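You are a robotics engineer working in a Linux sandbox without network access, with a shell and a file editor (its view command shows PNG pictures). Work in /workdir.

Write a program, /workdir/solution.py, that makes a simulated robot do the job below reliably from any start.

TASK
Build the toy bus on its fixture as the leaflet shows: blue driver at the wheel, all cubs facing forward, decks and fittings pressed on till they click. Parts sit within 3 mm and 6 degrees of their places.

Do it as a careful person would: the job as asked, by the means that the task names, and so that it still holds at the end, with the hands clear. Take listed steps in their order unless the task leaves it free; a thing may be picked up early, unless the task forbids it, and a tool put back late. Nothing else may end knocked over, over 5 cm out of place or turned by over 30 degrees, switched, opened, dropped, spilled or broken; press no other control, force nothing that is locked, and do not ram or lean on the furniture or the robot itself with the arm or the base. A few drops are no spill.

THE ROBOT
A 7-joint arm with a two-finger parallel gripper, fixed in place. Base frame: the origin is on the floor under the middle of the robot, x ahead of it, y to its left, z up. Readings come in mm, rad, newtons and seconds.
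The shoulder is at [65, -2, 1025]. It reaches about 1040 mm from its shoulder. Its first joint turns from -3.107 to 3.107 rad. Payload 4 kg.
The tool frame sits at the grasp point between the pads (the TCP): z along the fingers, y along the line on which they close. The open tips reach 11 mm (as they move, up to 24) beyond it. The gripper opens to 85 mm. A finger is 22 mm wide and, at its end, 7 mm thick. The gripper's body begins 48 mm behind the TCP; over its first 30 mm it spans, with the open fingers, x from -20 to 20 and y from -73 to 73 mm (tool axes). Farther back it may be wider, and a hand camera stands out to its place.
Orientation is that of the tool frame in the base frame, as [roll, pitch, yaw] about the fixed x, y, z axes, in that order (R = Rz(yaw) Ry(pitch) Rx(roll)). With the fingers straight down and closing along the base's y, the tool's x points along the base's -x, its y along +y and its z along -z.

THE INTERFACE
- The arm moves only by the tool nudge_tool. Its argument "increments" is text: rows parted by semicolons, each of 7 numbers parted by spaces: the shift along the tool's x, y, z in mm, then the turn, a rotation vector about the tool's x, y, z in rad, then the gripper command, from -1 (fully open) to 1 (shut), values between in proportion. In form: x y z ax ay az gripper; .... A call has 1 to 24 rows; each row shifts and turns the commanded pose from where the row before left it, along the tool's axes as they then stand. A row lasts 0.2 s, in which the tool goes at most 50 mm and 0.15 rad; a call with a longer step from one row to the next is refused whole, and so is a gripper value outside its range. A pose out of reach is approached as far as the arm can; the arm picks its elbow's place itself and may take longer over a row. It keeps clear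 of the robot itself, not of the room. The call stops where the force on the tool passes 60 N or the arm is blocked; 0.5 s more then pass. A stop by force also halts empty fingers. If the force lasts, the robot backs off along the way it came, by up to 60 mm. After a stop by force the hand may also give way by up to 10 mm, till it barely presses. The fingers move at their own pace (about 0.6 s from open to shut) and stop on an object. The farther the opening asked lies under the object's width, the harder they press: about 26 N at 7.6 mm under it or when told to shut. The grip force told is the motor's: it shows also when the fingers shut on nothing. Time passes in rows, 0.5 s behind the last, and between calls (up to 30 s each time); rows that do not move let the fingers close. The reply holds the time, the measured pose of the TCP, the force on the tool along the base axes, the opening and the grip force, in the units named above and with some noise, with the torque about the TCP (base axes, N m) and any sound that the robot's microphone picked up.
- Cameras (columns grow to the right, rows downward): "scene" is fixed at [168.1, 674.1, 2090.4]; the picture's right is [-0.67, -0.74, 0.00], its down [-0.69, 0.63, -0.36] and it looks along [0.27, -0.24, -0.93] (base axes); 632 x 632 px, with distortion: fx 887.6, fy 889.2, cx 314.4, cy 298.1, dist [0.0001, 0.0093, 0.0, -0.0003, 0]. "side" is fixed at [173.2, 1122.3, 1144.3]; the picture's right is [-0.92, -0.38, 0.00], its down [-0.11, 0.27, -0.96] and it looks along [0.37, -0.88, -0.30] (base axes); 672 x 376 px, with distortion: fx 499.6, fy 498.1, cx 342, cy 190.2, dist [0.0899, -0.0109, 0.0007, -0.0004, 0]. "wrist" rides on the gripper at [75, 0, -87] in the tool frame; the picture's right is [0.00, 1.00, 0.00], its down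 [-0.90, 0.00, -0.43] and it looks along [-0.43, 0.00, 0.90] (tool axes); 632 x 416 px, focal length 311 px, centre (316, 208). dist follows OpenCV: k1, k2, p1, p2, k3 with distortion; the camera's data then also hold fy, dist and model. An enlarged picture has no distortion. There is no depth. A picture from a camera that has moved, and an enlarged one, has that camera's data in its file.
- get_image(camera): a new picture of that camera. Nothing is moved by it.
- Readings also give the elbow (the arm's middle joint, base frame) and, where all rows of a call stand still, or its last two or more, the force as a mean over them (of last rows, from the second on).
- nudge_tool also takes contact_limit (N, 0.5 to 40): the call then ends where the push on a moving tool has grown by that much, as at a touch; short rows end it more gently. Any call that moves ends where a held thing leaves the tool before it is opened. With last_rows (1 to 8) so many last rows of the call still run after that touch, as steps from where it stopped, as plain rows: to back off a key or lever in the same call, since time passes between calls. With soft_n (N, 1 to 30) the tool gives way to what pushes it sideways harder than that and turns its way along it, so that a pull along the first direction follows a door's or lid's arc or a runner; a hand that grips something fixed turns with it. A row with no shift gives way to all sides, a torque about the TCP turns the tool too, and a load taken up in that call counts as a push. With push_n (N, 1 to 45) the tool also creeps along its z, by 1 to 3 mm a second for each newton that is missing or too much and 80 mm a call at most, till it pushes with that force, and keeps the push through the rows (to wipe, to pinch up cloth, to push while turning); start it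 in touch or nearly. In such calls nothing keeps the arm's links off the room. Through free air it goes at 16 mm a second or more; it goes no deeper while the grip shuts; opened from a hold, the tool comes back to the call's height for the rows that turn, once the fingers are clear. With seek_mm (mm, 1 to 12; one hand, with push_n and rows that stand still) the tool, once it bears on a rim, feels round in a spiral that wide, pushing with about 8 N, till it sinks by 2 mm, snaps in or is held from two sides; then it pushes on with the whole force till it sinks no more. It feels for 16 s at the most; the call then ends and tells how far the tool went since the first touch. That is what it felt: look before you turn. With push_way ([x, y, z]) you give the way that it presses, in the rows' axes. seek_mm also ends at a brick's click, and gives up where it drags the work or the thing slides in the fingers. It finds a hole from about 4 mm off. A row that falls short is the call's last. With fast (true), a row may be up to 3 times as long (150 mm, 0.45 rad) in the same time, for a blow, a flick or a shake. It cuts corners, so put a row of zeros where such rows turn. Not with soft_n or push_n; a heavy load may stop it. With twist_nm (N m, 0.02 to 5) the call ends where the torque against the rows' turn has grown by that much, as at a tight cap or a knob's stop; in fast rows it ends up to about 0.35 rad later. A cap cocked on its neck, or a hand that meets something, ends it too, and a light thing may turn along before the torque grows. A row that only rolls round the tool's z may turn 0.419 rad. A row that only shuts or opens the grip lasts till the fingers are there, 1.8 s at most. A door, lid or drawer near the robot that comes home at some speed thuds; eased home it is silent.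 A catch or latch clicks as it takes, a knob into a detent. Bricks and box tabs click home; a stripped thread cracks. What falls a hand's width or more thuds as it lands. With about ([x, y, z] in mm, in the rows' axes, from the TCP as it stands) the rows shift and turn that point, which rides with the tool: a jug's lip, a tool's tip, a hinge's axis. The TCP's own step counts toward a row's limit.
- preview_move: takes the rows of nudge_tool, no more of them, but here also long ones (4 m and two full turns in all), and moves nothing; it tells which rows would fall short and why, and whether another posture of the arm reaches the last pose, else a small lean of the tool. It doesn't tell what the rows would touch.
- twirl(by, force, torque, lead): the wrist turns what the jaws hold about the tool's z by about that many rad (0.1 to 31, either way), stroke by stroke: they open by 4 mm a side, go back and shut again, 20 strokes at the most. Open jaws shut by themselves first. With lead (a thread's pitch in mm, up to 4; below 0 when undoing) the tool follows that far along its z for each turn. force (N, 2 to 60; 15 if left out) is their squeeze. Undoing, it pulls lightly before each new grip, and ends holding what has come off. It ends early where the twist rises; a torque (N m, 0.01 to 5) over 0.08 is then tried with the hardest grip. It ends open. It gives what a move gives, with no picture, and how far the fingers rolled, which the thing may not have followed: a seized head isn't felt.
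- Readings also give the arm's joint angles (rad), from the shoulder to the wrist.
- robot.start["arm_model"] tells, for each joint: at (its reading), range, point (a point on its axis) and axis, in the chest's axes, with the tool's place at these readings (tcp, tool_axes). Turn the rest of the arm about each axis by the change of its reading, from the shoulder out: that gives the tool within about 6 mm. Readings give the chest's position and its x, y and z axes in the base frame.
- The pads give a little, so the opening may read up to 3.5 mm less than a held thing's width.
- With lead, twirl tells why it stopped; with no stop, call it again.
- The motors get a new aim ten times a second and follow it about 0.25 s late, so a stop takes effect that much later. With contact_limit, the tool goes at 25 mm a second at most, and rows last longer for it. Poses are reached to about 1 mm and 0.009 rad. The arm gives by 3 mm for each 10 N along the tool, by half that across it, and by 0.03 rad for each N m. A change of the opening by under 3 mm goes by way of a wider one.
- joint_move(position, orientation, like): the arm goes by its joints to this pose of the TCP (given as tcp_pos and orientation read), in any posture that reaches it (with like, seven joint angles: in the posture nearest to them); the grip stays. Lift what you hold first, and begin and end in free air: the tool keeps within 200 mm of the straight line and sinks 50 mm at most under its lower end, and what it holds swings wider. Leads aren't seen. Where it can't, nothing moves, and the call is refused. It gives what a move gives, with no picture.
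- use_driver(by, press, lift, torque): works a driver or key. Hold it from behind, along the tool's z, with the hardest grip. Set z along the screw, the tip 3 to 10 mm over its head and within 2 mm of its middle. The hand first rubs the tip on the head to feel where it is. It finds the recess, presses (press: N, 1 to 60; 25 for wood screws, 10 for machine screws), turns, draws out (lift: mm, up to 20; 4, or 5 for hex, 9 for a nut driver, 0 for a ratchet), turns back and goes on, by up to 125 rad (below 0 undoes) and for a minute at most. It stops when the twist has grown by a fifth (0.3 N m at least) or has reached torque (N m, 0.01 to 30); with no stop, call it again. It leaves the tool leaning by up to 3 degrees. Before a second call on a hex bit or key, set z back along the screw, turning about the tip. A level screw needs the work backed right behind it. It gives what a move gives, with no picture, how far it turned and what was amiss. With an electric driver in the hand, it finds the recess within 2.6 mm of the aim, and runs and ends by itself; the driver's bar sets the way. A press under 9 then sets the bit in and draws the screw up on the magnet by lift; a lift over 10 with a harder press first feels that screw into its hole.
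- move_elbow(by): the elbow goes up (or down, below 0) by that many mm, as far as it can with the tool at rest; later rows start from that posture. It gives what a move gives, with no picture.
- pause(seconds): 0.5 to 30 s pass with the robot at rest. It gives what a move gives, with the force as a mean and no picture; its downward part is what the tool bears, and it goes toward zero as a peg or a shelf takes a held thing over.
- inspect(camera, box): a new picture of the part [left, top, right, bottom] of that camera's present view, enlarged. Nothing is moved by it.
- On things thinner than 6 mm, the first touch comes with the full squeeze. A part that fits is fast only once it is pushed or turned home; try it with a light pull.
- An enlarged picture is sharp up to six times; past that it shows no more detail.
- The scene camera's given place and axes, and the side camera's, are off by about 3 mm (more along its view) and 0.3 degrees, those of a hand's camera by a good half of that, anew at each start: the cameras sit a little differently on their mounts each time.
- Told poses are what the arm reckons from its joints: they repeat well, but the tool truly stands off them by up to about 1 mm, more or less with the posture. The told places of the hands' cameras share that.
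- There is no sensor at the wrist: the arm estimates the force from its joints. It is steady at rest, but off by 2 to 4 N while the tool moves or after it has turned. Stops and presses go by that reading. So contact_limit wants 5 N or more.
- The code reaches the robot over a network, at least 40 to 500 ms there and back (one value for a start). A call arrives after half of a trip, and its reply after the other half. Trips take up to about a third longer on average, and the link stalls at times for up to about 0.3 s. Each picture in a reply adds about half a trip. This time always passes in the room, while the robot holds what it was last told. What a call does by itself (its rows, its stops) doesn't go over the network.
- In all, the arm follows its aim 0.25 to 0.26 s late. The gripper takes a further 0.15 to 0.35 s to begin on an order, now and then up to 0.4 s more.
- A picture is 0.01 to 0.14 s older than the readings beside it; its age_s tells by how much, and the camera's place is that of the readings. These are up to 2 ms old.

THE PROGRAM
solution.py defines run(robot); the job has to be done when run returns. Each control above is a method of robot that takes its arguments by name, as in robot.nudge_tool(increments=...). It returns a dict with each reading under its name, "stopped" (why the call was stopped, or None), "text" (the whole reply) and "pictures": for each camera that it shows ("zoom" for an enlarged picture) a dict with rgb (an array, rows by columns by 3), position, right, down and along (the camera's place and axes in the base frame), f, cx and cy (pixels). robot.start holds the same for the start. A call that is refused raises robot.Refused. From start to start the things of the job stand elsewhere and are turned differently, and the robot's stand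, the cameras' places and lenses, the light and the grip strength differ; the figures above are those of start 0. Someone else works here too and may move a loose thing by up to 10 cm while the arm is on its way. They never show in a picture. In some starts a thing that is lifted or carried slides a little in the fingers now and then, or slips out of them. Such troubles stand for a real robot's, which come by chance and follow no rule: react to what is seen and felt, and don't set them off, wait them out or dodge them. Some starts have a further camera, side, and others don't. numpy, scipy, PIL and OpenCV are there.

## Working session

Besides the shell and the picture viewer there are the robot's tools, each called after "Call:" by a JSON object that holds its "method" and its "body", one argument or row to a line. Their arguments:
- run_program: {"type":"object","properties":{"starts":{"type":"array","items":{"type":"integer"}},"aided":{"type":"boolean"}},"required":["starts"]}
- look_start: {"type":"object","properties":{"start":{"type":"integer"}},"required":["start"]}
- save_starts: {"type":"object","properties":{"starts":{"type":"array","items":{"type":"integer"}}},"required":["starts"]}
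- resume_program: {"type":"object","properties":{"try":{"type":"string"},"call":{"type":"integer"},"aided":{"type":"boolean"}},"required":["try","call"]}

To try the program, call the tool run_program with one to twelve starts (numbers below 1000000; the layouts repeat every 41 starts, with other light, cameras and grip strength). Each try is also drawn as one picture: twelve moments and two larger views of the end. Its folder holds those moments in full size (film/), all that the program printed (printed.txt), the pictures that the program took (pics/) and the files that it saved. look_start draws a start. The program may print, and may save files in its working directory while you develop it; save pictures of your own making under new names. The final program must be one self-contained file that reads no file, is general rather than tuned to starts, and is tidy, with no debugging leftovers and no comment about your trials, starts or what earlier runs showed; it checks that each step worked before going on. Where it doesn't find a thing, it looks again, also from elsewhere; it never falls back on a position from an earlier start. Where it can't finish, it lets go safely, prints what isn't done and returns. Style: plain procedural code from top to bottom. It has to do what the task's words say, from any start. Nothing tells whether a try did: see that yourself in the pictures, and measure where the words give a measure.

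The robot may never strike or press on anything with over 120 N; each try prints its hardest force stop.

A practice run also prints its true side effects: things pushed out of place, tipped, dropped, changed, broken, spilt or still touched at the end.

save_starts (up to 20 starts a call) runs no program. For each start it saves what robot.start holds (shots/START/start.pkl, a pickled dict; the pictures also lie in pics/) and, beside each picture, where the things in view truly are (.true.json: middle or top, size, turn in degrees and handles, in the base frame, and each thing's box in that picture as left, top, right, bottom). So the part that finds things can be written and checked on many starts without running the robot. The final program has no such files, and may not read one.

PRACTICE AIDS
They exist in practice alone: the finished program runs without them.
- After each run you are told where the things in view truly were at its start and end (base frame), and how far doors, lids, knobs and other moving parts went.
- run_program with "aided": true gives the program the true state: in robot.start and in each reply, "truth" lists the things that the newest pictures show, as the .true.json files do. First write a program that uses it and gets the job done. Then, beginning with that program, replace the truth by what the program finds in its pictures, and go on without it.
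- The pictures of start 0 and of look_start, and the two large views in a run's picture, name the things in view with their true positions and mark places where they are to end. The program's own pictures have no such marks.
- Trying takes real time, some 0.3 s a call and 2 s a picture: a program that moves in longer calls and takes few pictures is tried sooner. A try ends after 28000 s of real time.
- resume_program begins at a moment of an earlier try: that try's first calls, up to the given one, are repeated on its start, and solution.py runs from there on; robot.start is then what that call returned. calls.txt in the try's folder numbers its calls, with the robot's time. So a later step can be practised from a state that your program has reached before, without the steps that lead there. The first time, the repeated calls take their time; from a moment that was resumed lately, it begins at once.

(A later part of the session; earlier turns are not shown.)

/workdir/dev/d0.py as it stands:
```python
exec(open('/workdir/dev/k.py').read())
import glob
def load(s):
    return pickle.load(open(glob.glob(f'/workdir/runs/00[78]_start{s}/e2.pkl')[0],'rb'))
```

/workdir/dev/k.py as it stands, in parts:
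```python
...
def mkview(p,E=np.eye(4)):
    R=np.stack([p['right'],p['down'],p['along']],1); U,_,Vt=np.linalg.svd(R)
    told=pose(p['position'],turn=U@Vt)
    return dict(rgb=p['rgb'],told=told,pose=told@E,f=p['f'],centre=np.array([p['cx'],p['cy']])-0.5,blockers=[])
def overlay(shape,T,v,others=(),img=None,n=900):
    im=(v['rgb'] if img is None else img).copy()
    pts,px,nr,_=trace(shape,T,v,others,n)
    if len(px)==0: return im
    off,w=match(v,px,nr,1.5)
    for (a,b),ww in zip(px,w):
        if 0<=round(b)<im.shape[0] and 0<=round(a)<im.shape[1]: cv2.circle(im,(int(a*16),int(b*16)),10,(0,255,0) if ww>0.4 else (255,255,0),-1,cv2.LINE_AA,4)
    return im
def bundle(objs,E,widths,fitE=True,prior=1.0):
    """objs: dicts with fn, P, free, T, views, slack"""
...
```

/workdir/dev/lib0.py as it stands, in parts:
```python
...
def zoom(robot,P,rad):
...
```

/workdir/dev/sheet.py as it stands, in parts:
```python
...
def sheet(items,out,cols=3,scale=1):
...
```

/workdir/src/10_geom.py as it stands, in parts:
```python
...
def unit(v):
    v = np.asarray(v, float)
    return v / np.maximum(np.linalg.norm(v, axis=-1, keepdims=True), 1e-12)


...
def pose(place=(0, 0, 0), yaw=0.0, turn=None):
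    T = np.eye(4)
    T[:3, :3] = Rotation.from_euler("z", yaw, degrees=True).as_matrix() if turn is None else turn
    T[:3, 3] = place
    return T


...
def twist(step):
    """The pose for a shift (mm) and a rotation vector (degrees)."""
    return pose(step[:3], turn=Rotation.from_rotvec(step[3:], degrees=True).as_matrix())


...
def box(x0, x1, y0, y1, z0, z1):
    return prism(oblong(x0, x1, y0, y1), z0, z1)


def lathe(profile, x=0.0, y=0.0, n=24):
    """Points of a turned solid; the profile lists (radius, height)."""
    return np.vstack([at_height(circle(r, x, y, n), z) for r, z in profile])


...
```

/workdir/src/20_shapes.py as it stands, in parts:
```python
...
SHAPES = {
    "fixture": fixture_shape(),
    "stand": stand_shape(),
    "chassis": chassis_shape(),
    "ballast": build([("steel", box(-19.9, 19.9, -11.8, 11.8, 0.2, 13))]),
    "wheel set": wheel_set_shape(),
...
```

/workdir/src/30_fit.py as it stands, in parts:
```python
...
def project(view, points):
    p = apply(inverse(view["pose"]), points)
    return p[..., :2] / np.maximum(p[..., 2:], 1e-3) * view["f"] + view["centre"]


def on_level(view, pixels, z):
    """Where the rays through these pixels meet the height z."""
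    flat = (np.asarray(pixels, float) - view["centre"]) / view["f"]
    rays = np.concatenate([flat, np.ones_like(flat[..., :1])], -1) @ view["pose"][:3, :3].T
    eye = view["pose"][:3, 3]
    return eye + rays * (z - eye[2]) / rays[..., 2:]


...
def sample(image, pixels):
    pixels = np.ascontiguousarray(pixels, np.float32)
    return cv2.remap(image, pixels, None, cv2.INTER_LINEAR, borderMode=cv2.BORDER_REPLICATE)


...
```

View /workdir/dev/m1.png

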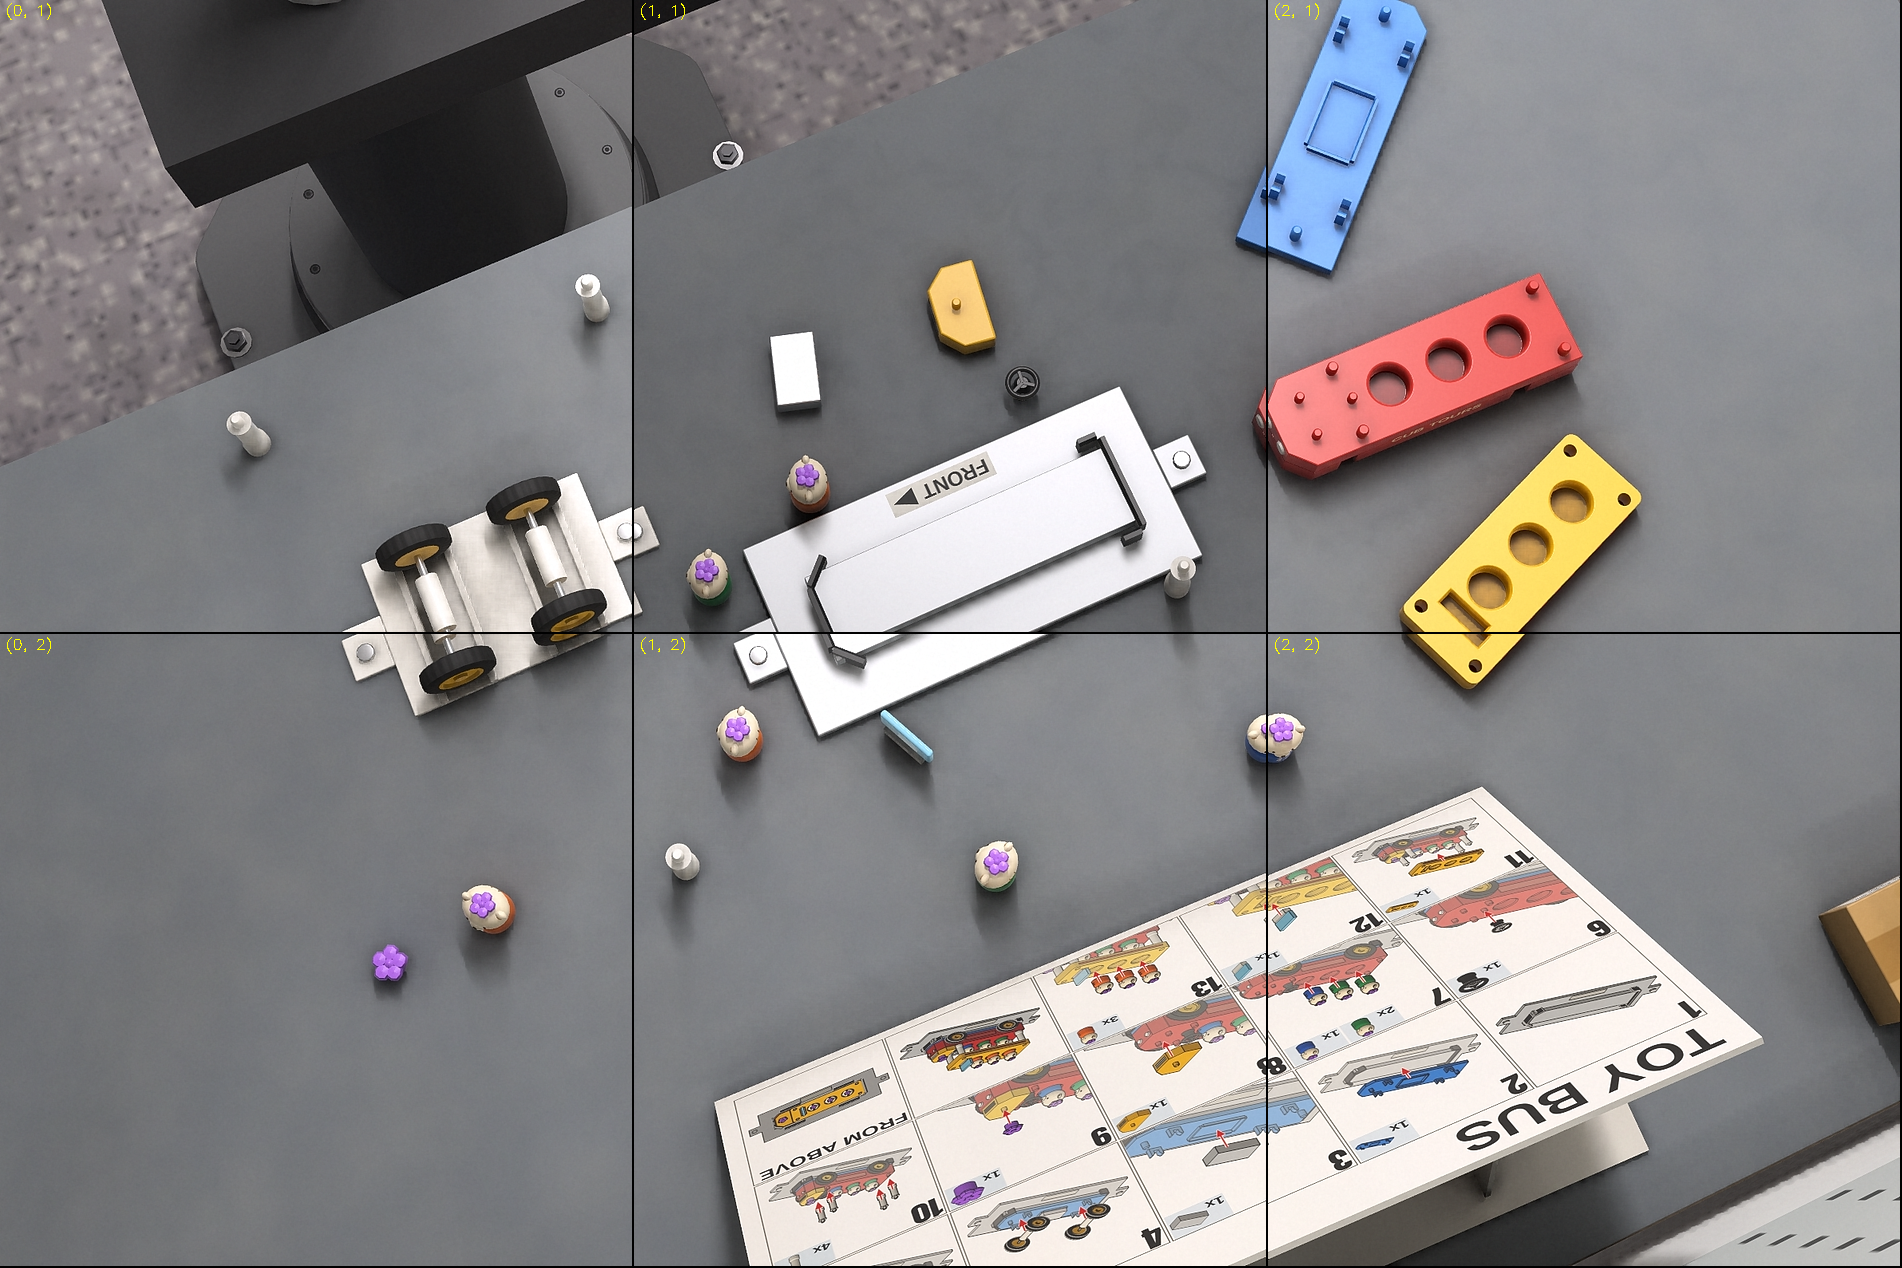

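```bash
cd /workdir && cat >> dev/d0.py <<'EOF'
import json
exec(open('/workdir/src/20_shapes.py').read())
def stitch(tiles, whole, zoom=3):
    size=np.array(whole['rgb'].shape[1::-1])*zoom
    view=dict(whole, f=whole['f']*zoom, centre=(whole['centre']+0.5)*zoom-0.5)
    rgb=np.zeros((size[1],size[0],3),np.uint8)
    for t in tiles:
        s=view['f']/t['f']; M=np.c_[np.eye(2)*s, view['centre']-s*t['centre']]
        cv2.warpAffine(t['rgb'],M,tuple(int(v) for v in size),rgb,cv2.INTER_LINEAR,cv2.BORDER_TRANSPARENT)
    view['rgb']=rgb
    return view
def mosaic(s):
    d=load(s)
    return stitch([mkview(d['R',i,j]) for i in range(3) for j in range(3)], mkview(d['R','whole']))
def truth(s):
    return json.load(open(glob.glob(f'/workdir/shots/{s}/pics/*scene*.true.json')[0]))
EOF
cat > dev/t.py <<'EOF'
exec(open('/workdir/dev/d0.py').read())
print(str(truth(0))[:600])
it=[]
for s in (12,6,1,0):
    v=mosaic(s); it.append((s,v['rgb']))
sheet(it,'dev/m1.png',2,0.5)
d=load(12); e=load(6)
sheet([(y,x['w',y]['rgb']) for x in (d,e) for y in (450,150,-100)],'dev/m2.png',3,1)
EOF
python3 dev/t.py
```

```text
{'time_s': 0.0, 'things': [{'name': 'bus chassis', 'centre': [405.0, 492.0, 750.0], 'size': [170.0, 52.0, 21.0], 'yaw': 6.0, 'tilt': 0, 'foot_top_z': [740.0, 761.0], 'box': [250, 392, 350, 486]}, {'name': 'ballast weight', 'centre': [682.0, 319.0, 746.0], 'size': [40.0, 24.0, 13.0], 'yaw': -64.0, 'tilt': 0, 'foot_top_z': [740.0, 753.0], 'box': [252, 230, 274, 258]}, {'name': 'wheel set', 'centre': [465.0, 36.0, 763.0], 'size': [40.0, 40.0, 76.0], 'yaw': -90.0, 'tilt': 90, 'foot_top_z': [743.0, 783.0], 'box': [453, 200, 502, 247]}, {'name': 'wheel set', 'centre': [465.0, -26.0, 763.0], 'size': 
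```

View /workdir/dev/m1.png

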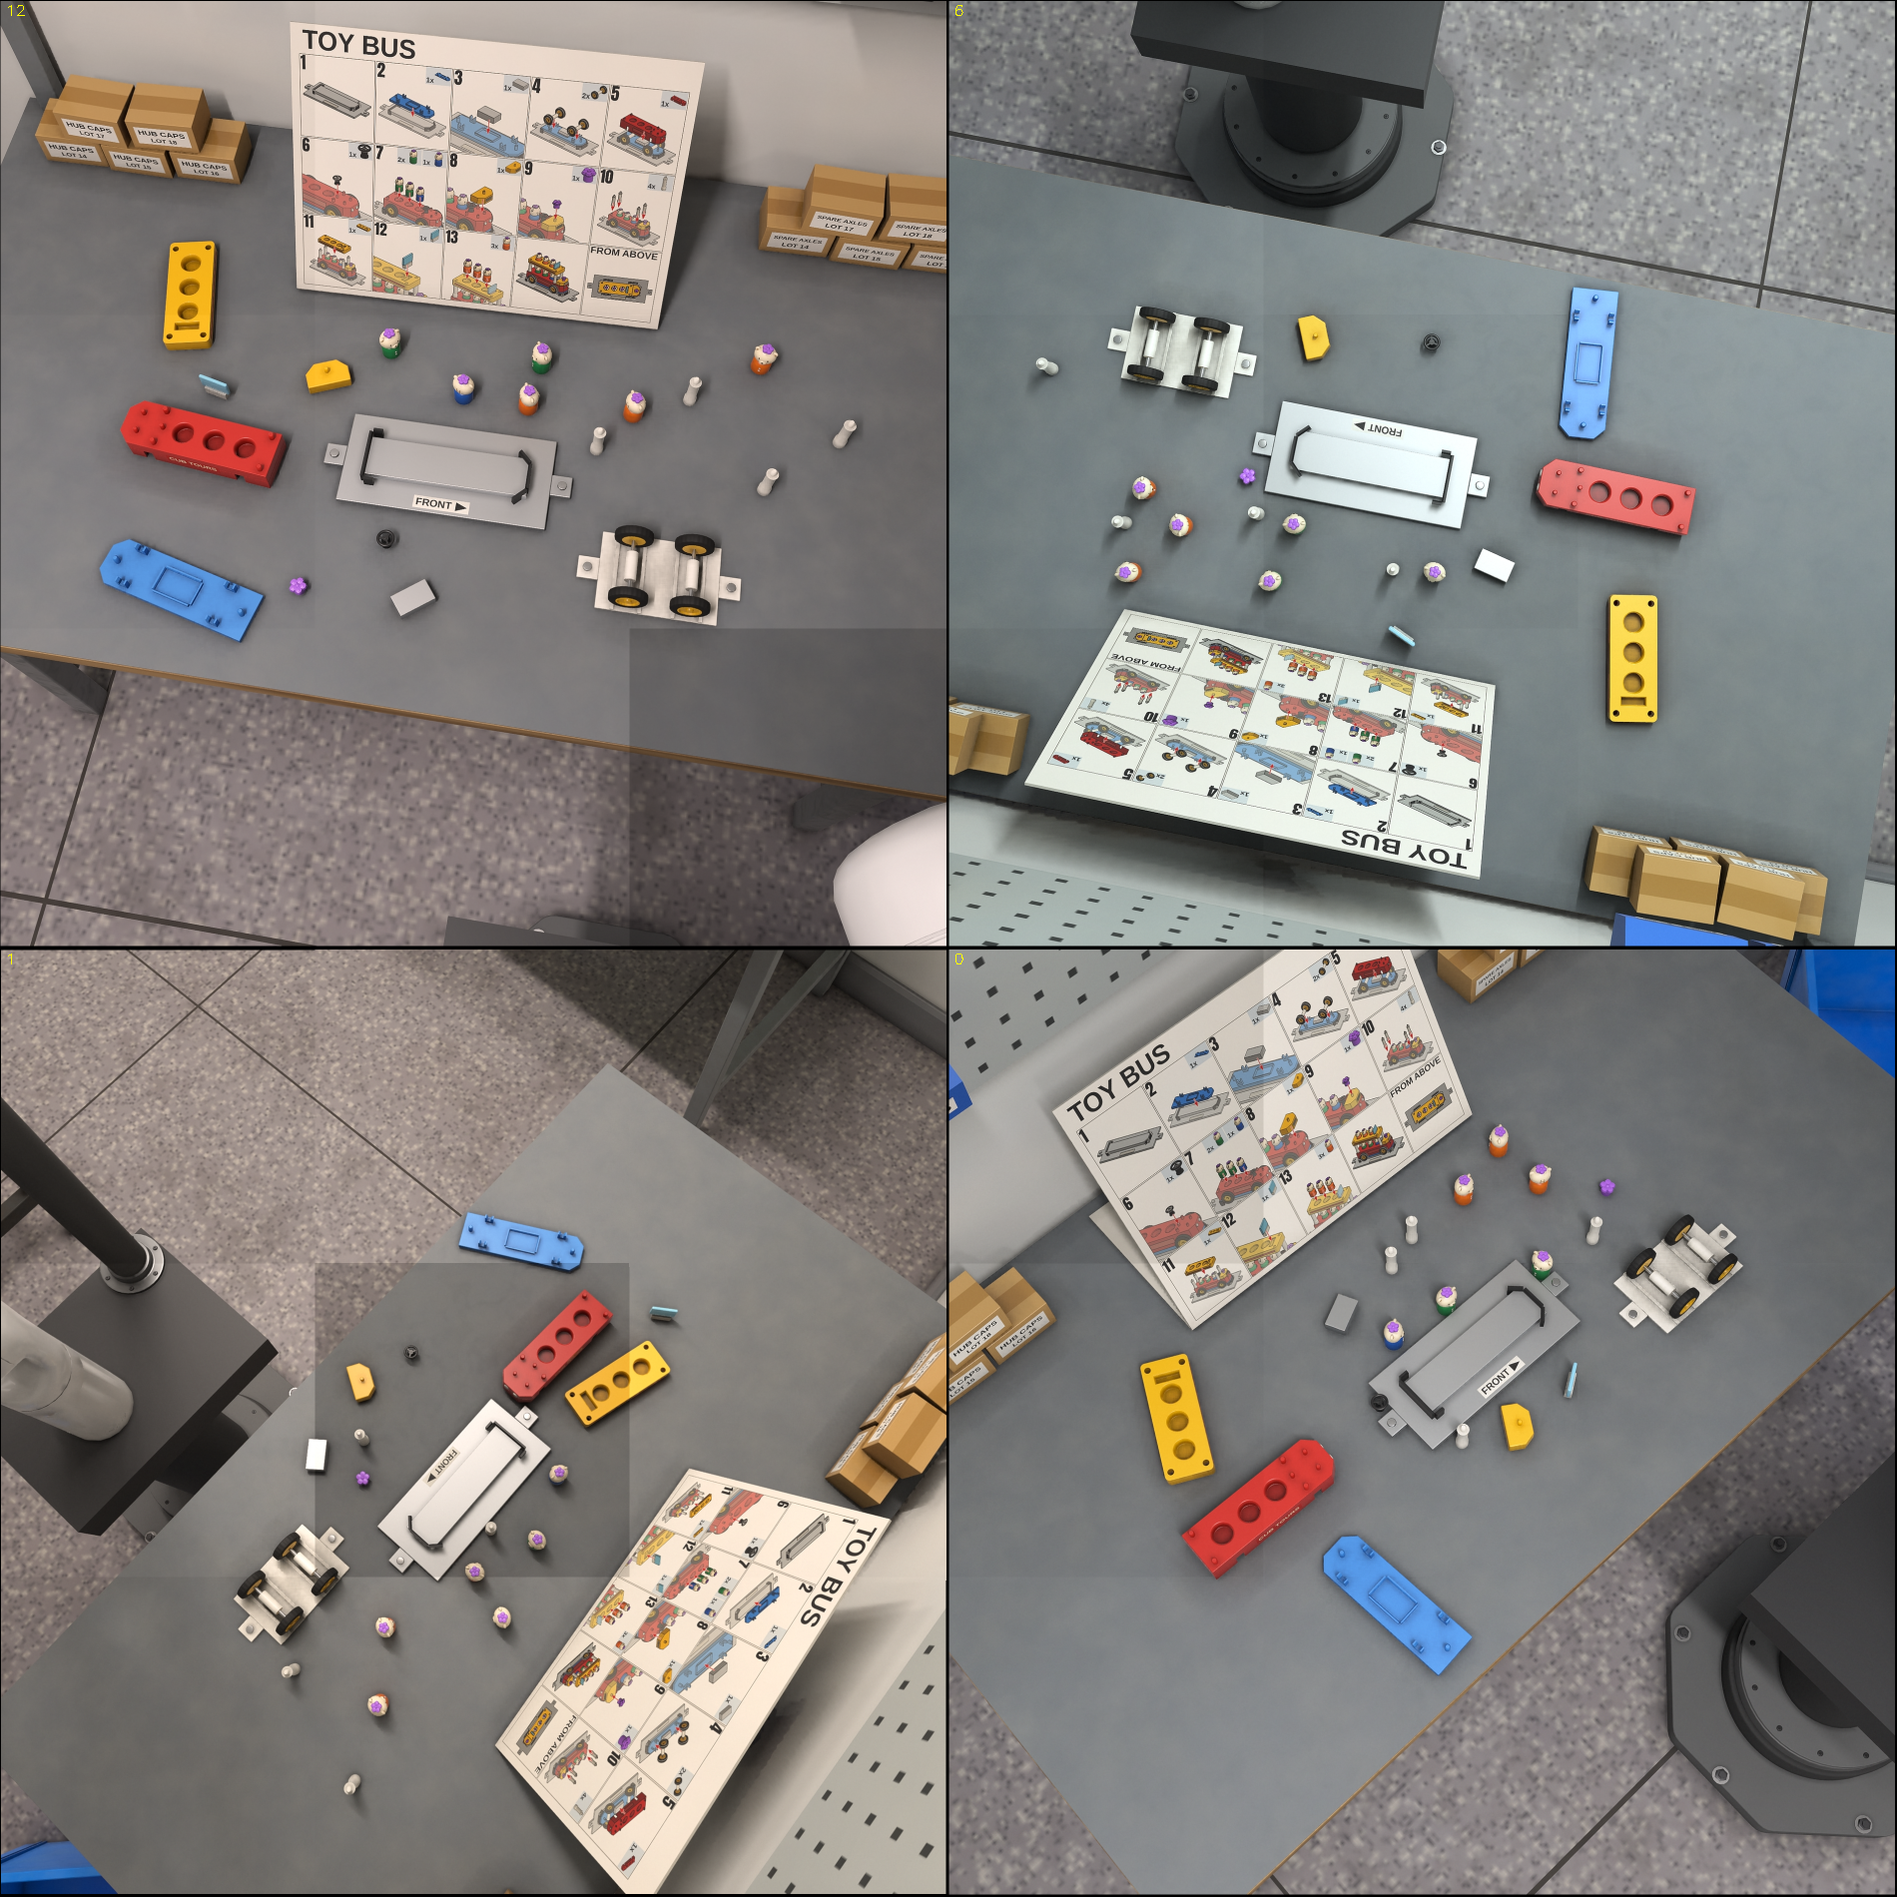

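View /workdir/dev/m2.png

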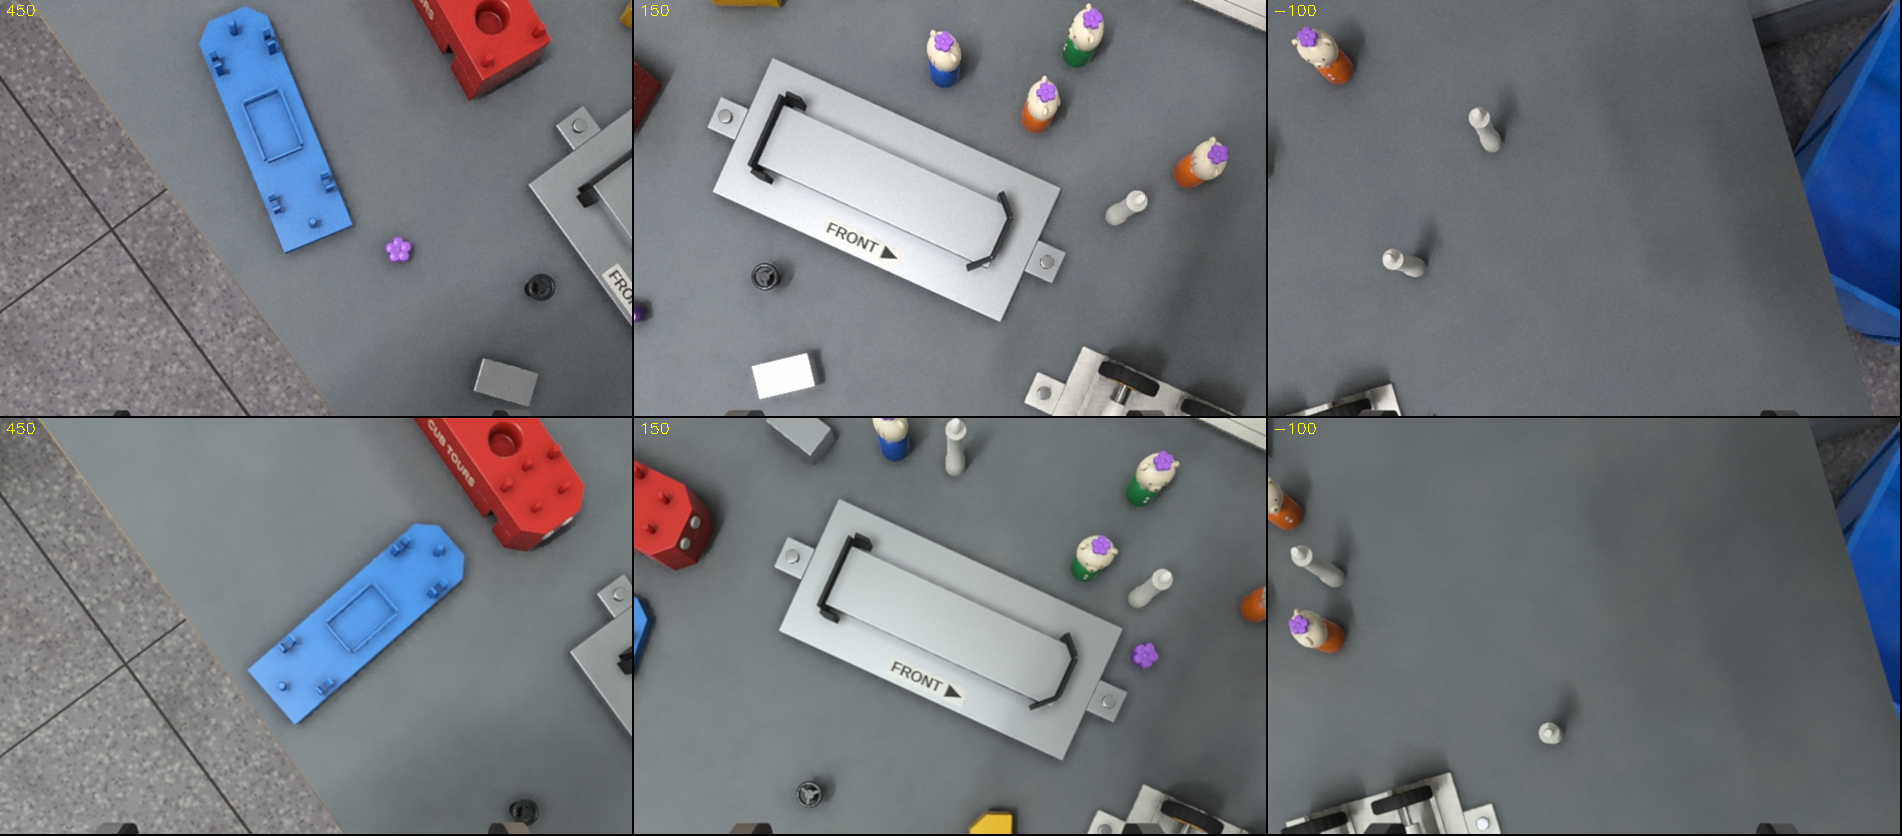

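```bash
cd /workdir && python3 - <<'EOF'
s=open('dev/d0.py').read()
s=s.replace("""        cv2.warpAffine(t['rgb'],M,tuple(int(v) for v in size),rgb,cv2.INTER_LINEAR,cv2.BORDER_TRANSPARENT)""","""        grid=np.stack(np.meshgrid(*[np.arange(20,n-20,6) for n in t['rgb'].shape[1::-1]]),-1)
        there=sample(whole['rgb'],(grid-t['centre'])*whole['f']/t['f']+whole['centre'])
        gain=np.median((there+1.0)/(sample(t['rgb'],grid)+1.0),axis=(0,1))
        cv2.warpAffine(np.clip(t['rgb']*gain,0,255).astype(np.uint8),M,tuple(int(v) for v in size),rgb,cv2.INTER_LINEAR,cv2.BORDER_TRANSPARENT)""")
open('dev/d0.py','w').write(s)
EOF
cat > dev/t.py <<'EOF'
exec(open('/workdir/dev/d0.py').read())
from scipy.optimize import least_squares
C={12:[(298,289),(659,329),(705,63),(290,22)],6:[(1497-950,686),(1127-950,611),(1027-950,786),(1482-950,879)],1:[(690,1472-950),(497,1748-950),None,(891,1520-950)],0:[(1195-950,1331-950),(1474-950,1114-950),None,(1054-950,1111-950)]}
for s,c in C.items():
    v=mosaic(s)
    f=on_level(v,np.array(c[:2])*2.0,743)
    mid=f.mean(0); along=unit(f[1]-f[0]); back=np.cross([0,0,1],along)
    def res(p):
        r=[]
        for k,sg in ((2,1),(3,-1)):
            if c[k] is not None: r+=list(project(v,mid+sg*along*np.linalg.norm(f[1]-f[0])/2+back*p[0]+[0,0,p[1]])-np.array(c[k])*2.0)
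        return r
    o=least_squares(res,[200,200]); print(s,mid,np.linalg.norm(f[1]-f[0]),np.degrees(np.arctan2(back[1],back[0])),o.x,np.hypot(*o.x),np.degrees(np.arctan2(o.x[1],o.x[0])),o.fun)
g=pickle.load(open('dev/geo10.pkl','rb')); print([k for k in g if 'whe' in k[0] or 'steer' in k[0]])
ks=[k for k in g if 'whe' in k[0] or 'steer' in k[0]]
print(type(g[ks[0]]), g[ks[0]].keys())
sheet([(k,g[k]['rgb']) for k in ks][:12],'dev/m1.png',3,1)
EOF
python3 dev/t.py
```

```text
12 [802.91 288.89 743.  ] 419.46376836419057 1.751780874088926 [149.04 260.92] 300.4835976137688 60.26495252394106 [4.53 0.   1.93 0.77]
6 [799.6  207.84 743.  ] 419.42762275675267 -0.3471095830538651 [153.42 259.75] 301.67991390290575 59.43222008905761 [-0.63 -0.67 -2.28  0.09]
1 [733.12 240.99 743.  ] 420.95006185039745 3.8999395723733428 [145.64 268.87] 305.7845401266424 61.5574995743299 [-0. -0.]
0 [779.74 243.34 743.  ] 420.46242542646905 -0.4692215470106027 [147.52 266.33] 304.45506959136287 61.01673827609299 [0. 0.]
[('steer', 150, 15), ('steer', 140, 50), ('wheels', 90, 55), ('steer', 90, 55), ('steer', 90, 20), ('wheels', 90, 20), ('wheels', 45, 50), ('steer', 45, 50), ('steer', 0, 25), ('wheels', 0, 25), ('wheels', 0, 0), ('steer', 0, 0), ('steer', -45, 50), ('wheels', -45, 50), ('wheels', -90, 55), ('steer', -90, 20), ('wheels', -90, 20)]
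<class 'dict'> dict_keys(['position', 'right', 'down', 'along', 'f', 'cx', 'cy', 'age_s', 'rgb', 'tcp', 'R', 'q'])
```

View /workdir/dev/m1.png

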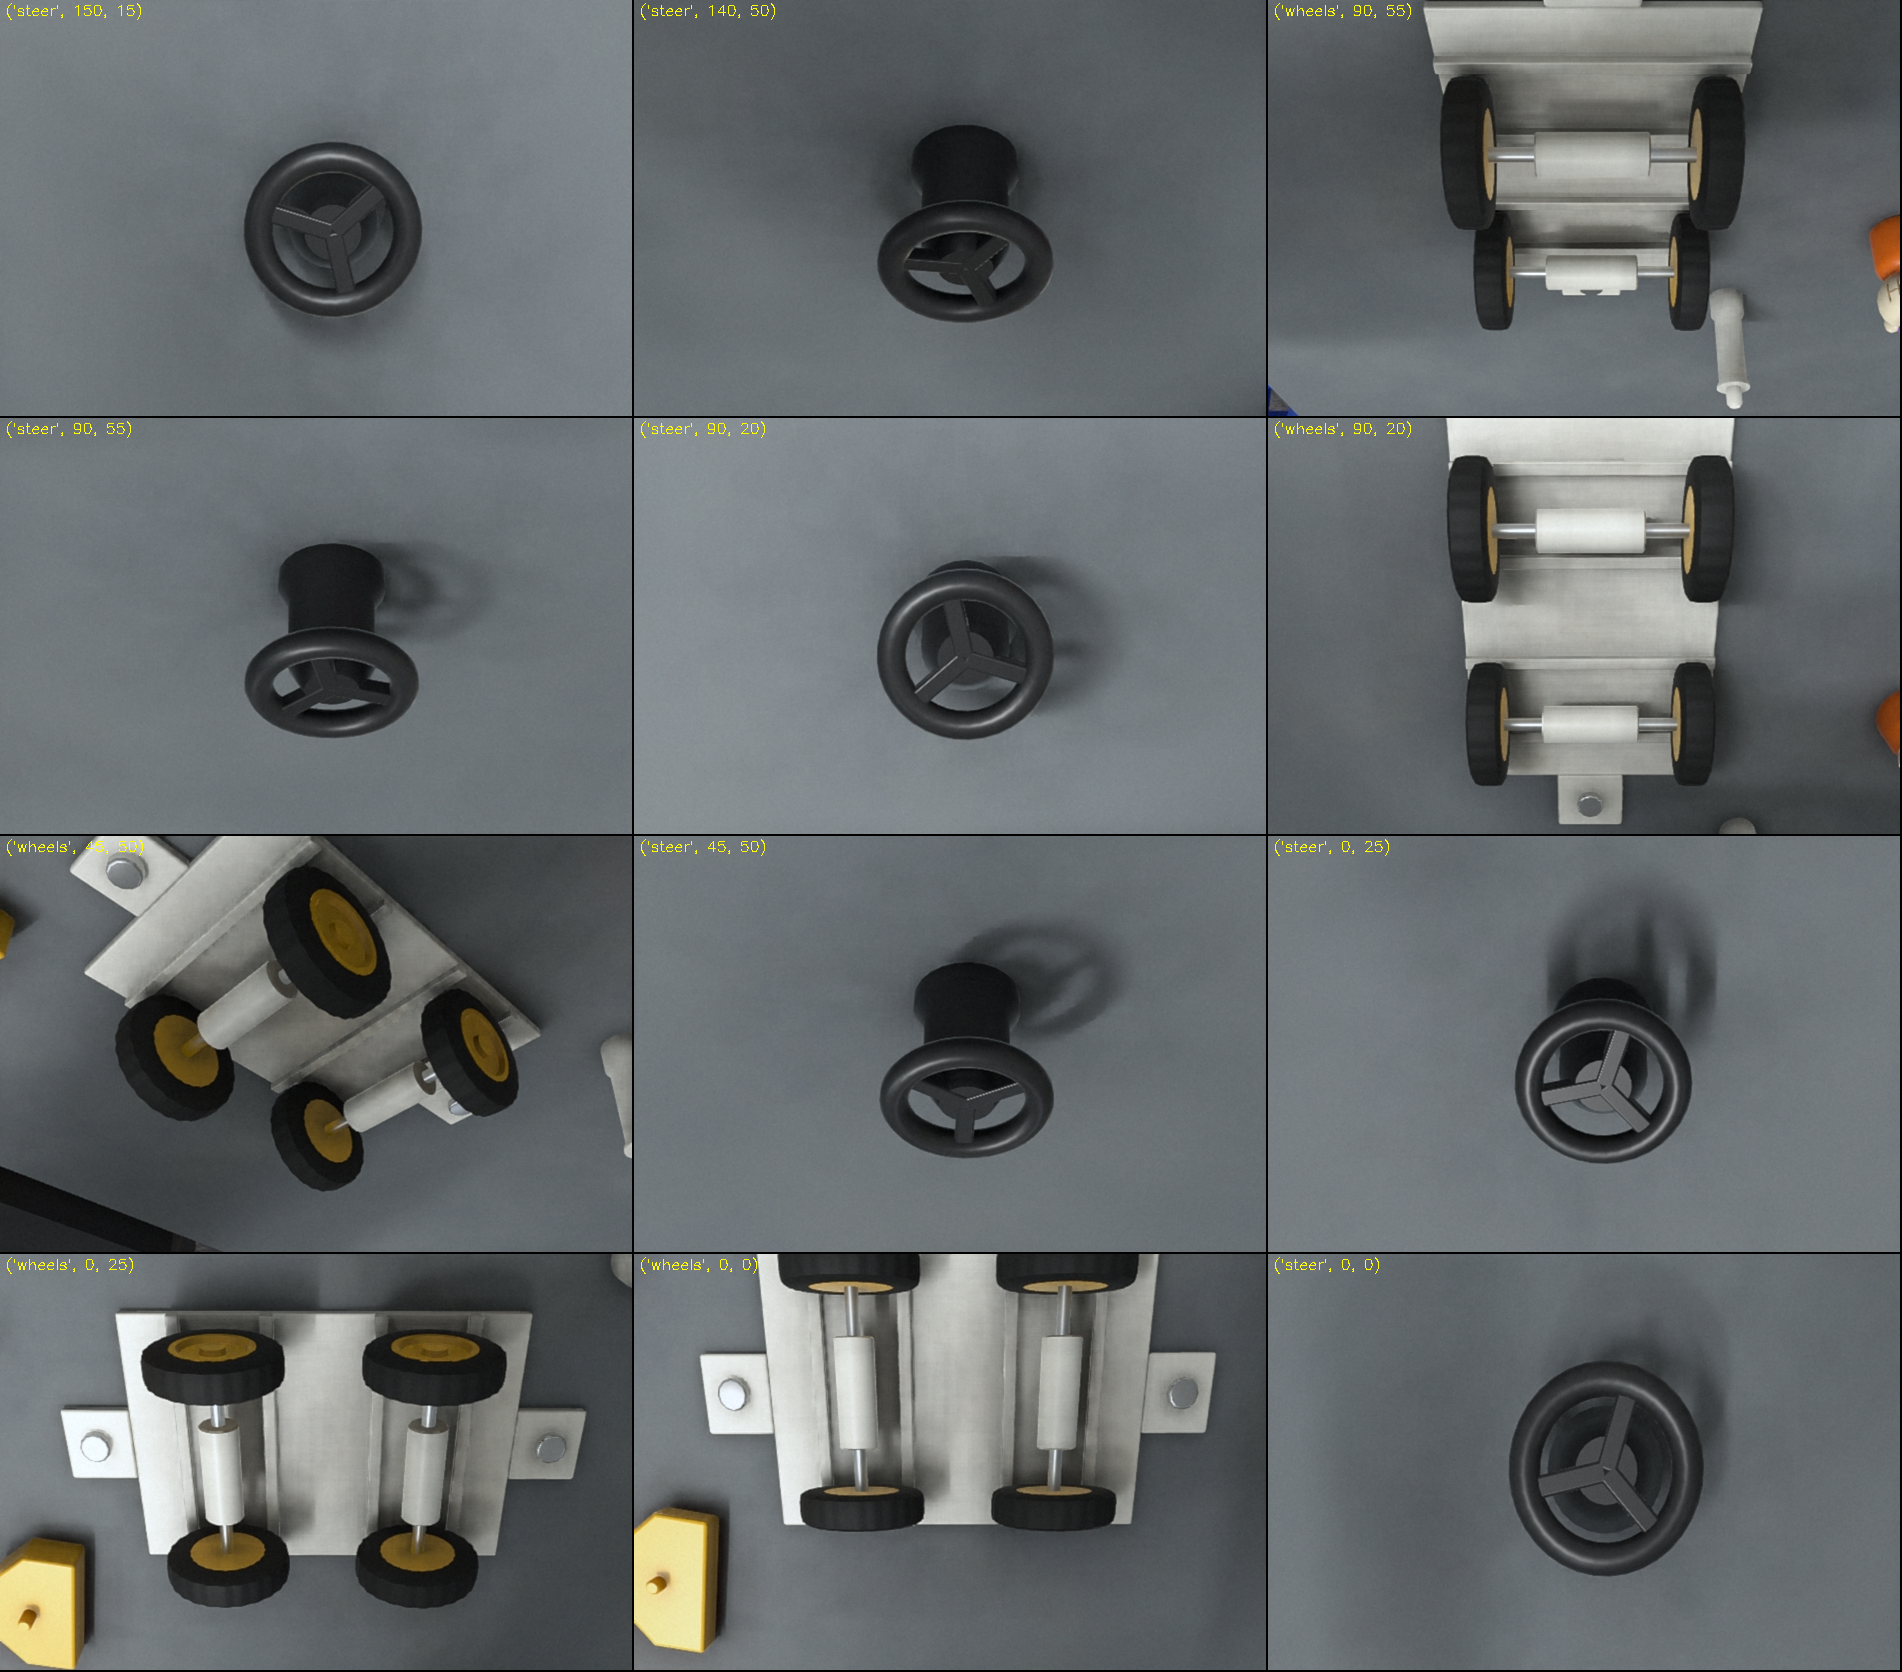

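```bash
cd /workdir && cat > dev/t.py <<'EOF'
exec(open('/workdir/dev/d0.py').read())
g=pickle.load(open('dev/geo10.pkl','rb'))
E=twist(np.array([-1.182,-1.238,2.383,0.037,-0.277,-0.055]))
def stand(P):
    so=[("white", box(-P['L'],P['L'],-P['W'],P['W'],0,P['H']))]
    for s in (-1,1):
        so+=[("white",box(s*P['L'],s*P['T'],-P['w'],P['w'],0,P['h'])),("steel",lathe([(P['r'],P['h']),(P['r'],P['b'])],s*P['B'],0,16))]
        for t in (-1,1): so.append(("white",box(s*31+t*P['a'],s*31+t*P['c'],-P['W'],P['W'],P['H'],P['d'])))
    return so,[]
P=dict(L=62,W=42,H=3,T=84,w=12,h=3,r=5,b=4.5,B=74.5,a=13,c=16.5,d=6.5)
vs=[mkview(g[k],E) for k in g if k[0]=='wheels']
ws=[(SHAPES['wheel set'],pose((365.5,y,743.3),-90)) for y in (-14,-76)]
for v in vs: v['blockers']=ws
o=dict(name='stand',fn=stand,P=P,free=list(P),T=pose((365.5,-45,740.3),-90),views=vs,slack=np.array([2,2,1e-4,1e-4,1e-4,1]))
bundle([o],E,[1.5,1.2,1,.8,.6,.5,.4,.3,.3,.25],False)
def steer(P):
    a = np.linspace(-np.pi / 2, np.pi / 2, 7)
    so=[("black", lathe([(6, 0), (6, 1.2), (4.8, 3.9)])), ("black", lathe([(4.8, 3), (4.8, 11.3)])),("black", lathe(zip(7.9 + 1.6 * np.cos(a), 14.4 + 1.6 * np.sin(a)), n=32))]
    return so,[]
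# spokes direction in top view
v=mkview(g['steer',0,0],E)
for px in [(1628-1268,1400-1254),(1541-1268,1487-1254),(1650-1268,1525-1254),(1605-1268,1471-1254)]:
    q=on_level(v,np.array(px,float),755.4)-[333.1,234.1,0]; print(q,np.degrees(np.arctan2(q[1],q[0])))
sheet([(i,overlay(o['shape'],o['T'],v)) for i,v in enumerate(vs)][:6],'dev/m1.png',3,1)
EOF
python3 dev/t.py; ls runs/00[2-4]*/pics | head -60
```

```text
stand [365.56 -44.88 740.3 ] -89.98 [0.54 0.53 0.44 0.57 0.67 0.51 0.66 0.62] L=62.02 W=41.94 H=3.70 T=84.19 w=12.09 h=3.05 r=4.94 b=6.17 B=74.17 a=12.14 c=15.94 d=6.37
E [-1.182, -1.238, 2.383, 0.037, -0.277, -0.055]
[  6.28  -2.11 755.4 ] -18.591785062888253
[ -1.32   6.38 755.4 ] 101.65275418585337
[ -4.76  -4.38 755.4 ] -137.36147015453264
[  0.09   0.09 755.4 ] 45.40775623937872
runs/002_start0/pics:
000_scene.json
000_scene.png
000_side.json
000_side.png
000_wrist.json
000_wrist.png
001_zoom.json
001_zoom.png
002_zoom.json
002_zoom.png
003_zoom.json
003_zoom.png
004_zoom.json
004_zoom.png
005_zoom.json
005_zoom.png
006_zoom.json
006_zoom.png
007_zoom.json
007_zoom.png
008_zoom.json
008_zoom.png
009_zoom.json
009_zoom.png
010_zoom.json
010_zoom.png
011_zoom.json
011_zoom.png

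runs/003_start0/pics:
000_scene.json
000_scene.png
000_side.json
000_side.png
000_wrist.json
000_wrist.png
004_wrist.json
004_wrist.png
005_zoom.json
005_zoom.png

runs/004_start0/pics:
000_scene.json
000_scene.png
000_side.json
000_side.png
000_wrist.json
000_wrist.png
003_zoom.json
003_zoom.png
006_zoom.json
006_zoom.png
008_zoom.json
008_zoom.png
010_zoom.json
010_zoom.png
013_zoom.json
013_zoom.png
015_zoom.json
```

View /workdir/dev/m1.png

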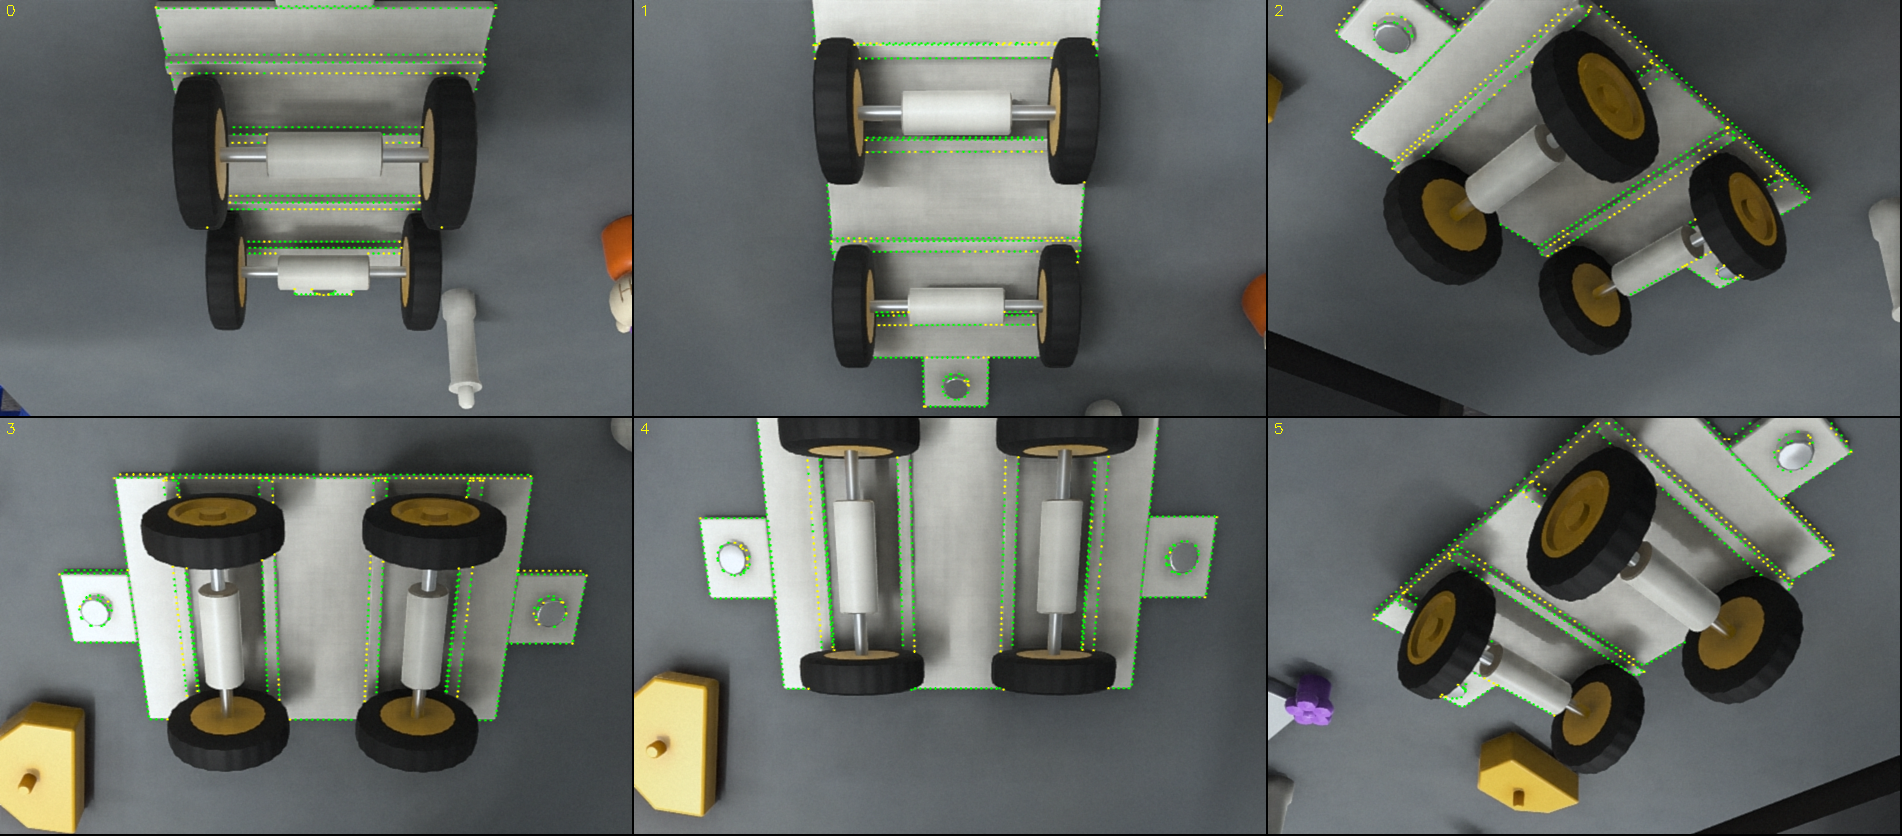

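```bash
cd /workdir && cat > dev/t.py <<'EOF'
exec(open('/workdir/dev/d0.py').read())
fs=sorted(glob.glob('runs/002_start0/pics/*zoom.png'))+sorted(glob.glob('runs/003_start0/pics/*zoom.png'))+sorted(glob.glob('runs/004_start0/pics/*zoom.png'))
print(len(fs))
sheet([(f[5:8]+f[-13:-9],cv2.imread(f)[:,:,::-1]) for f in fs],'dev/m1.png',8,0.3)
EOF
python3 dev/t.py
```

```text
120
```

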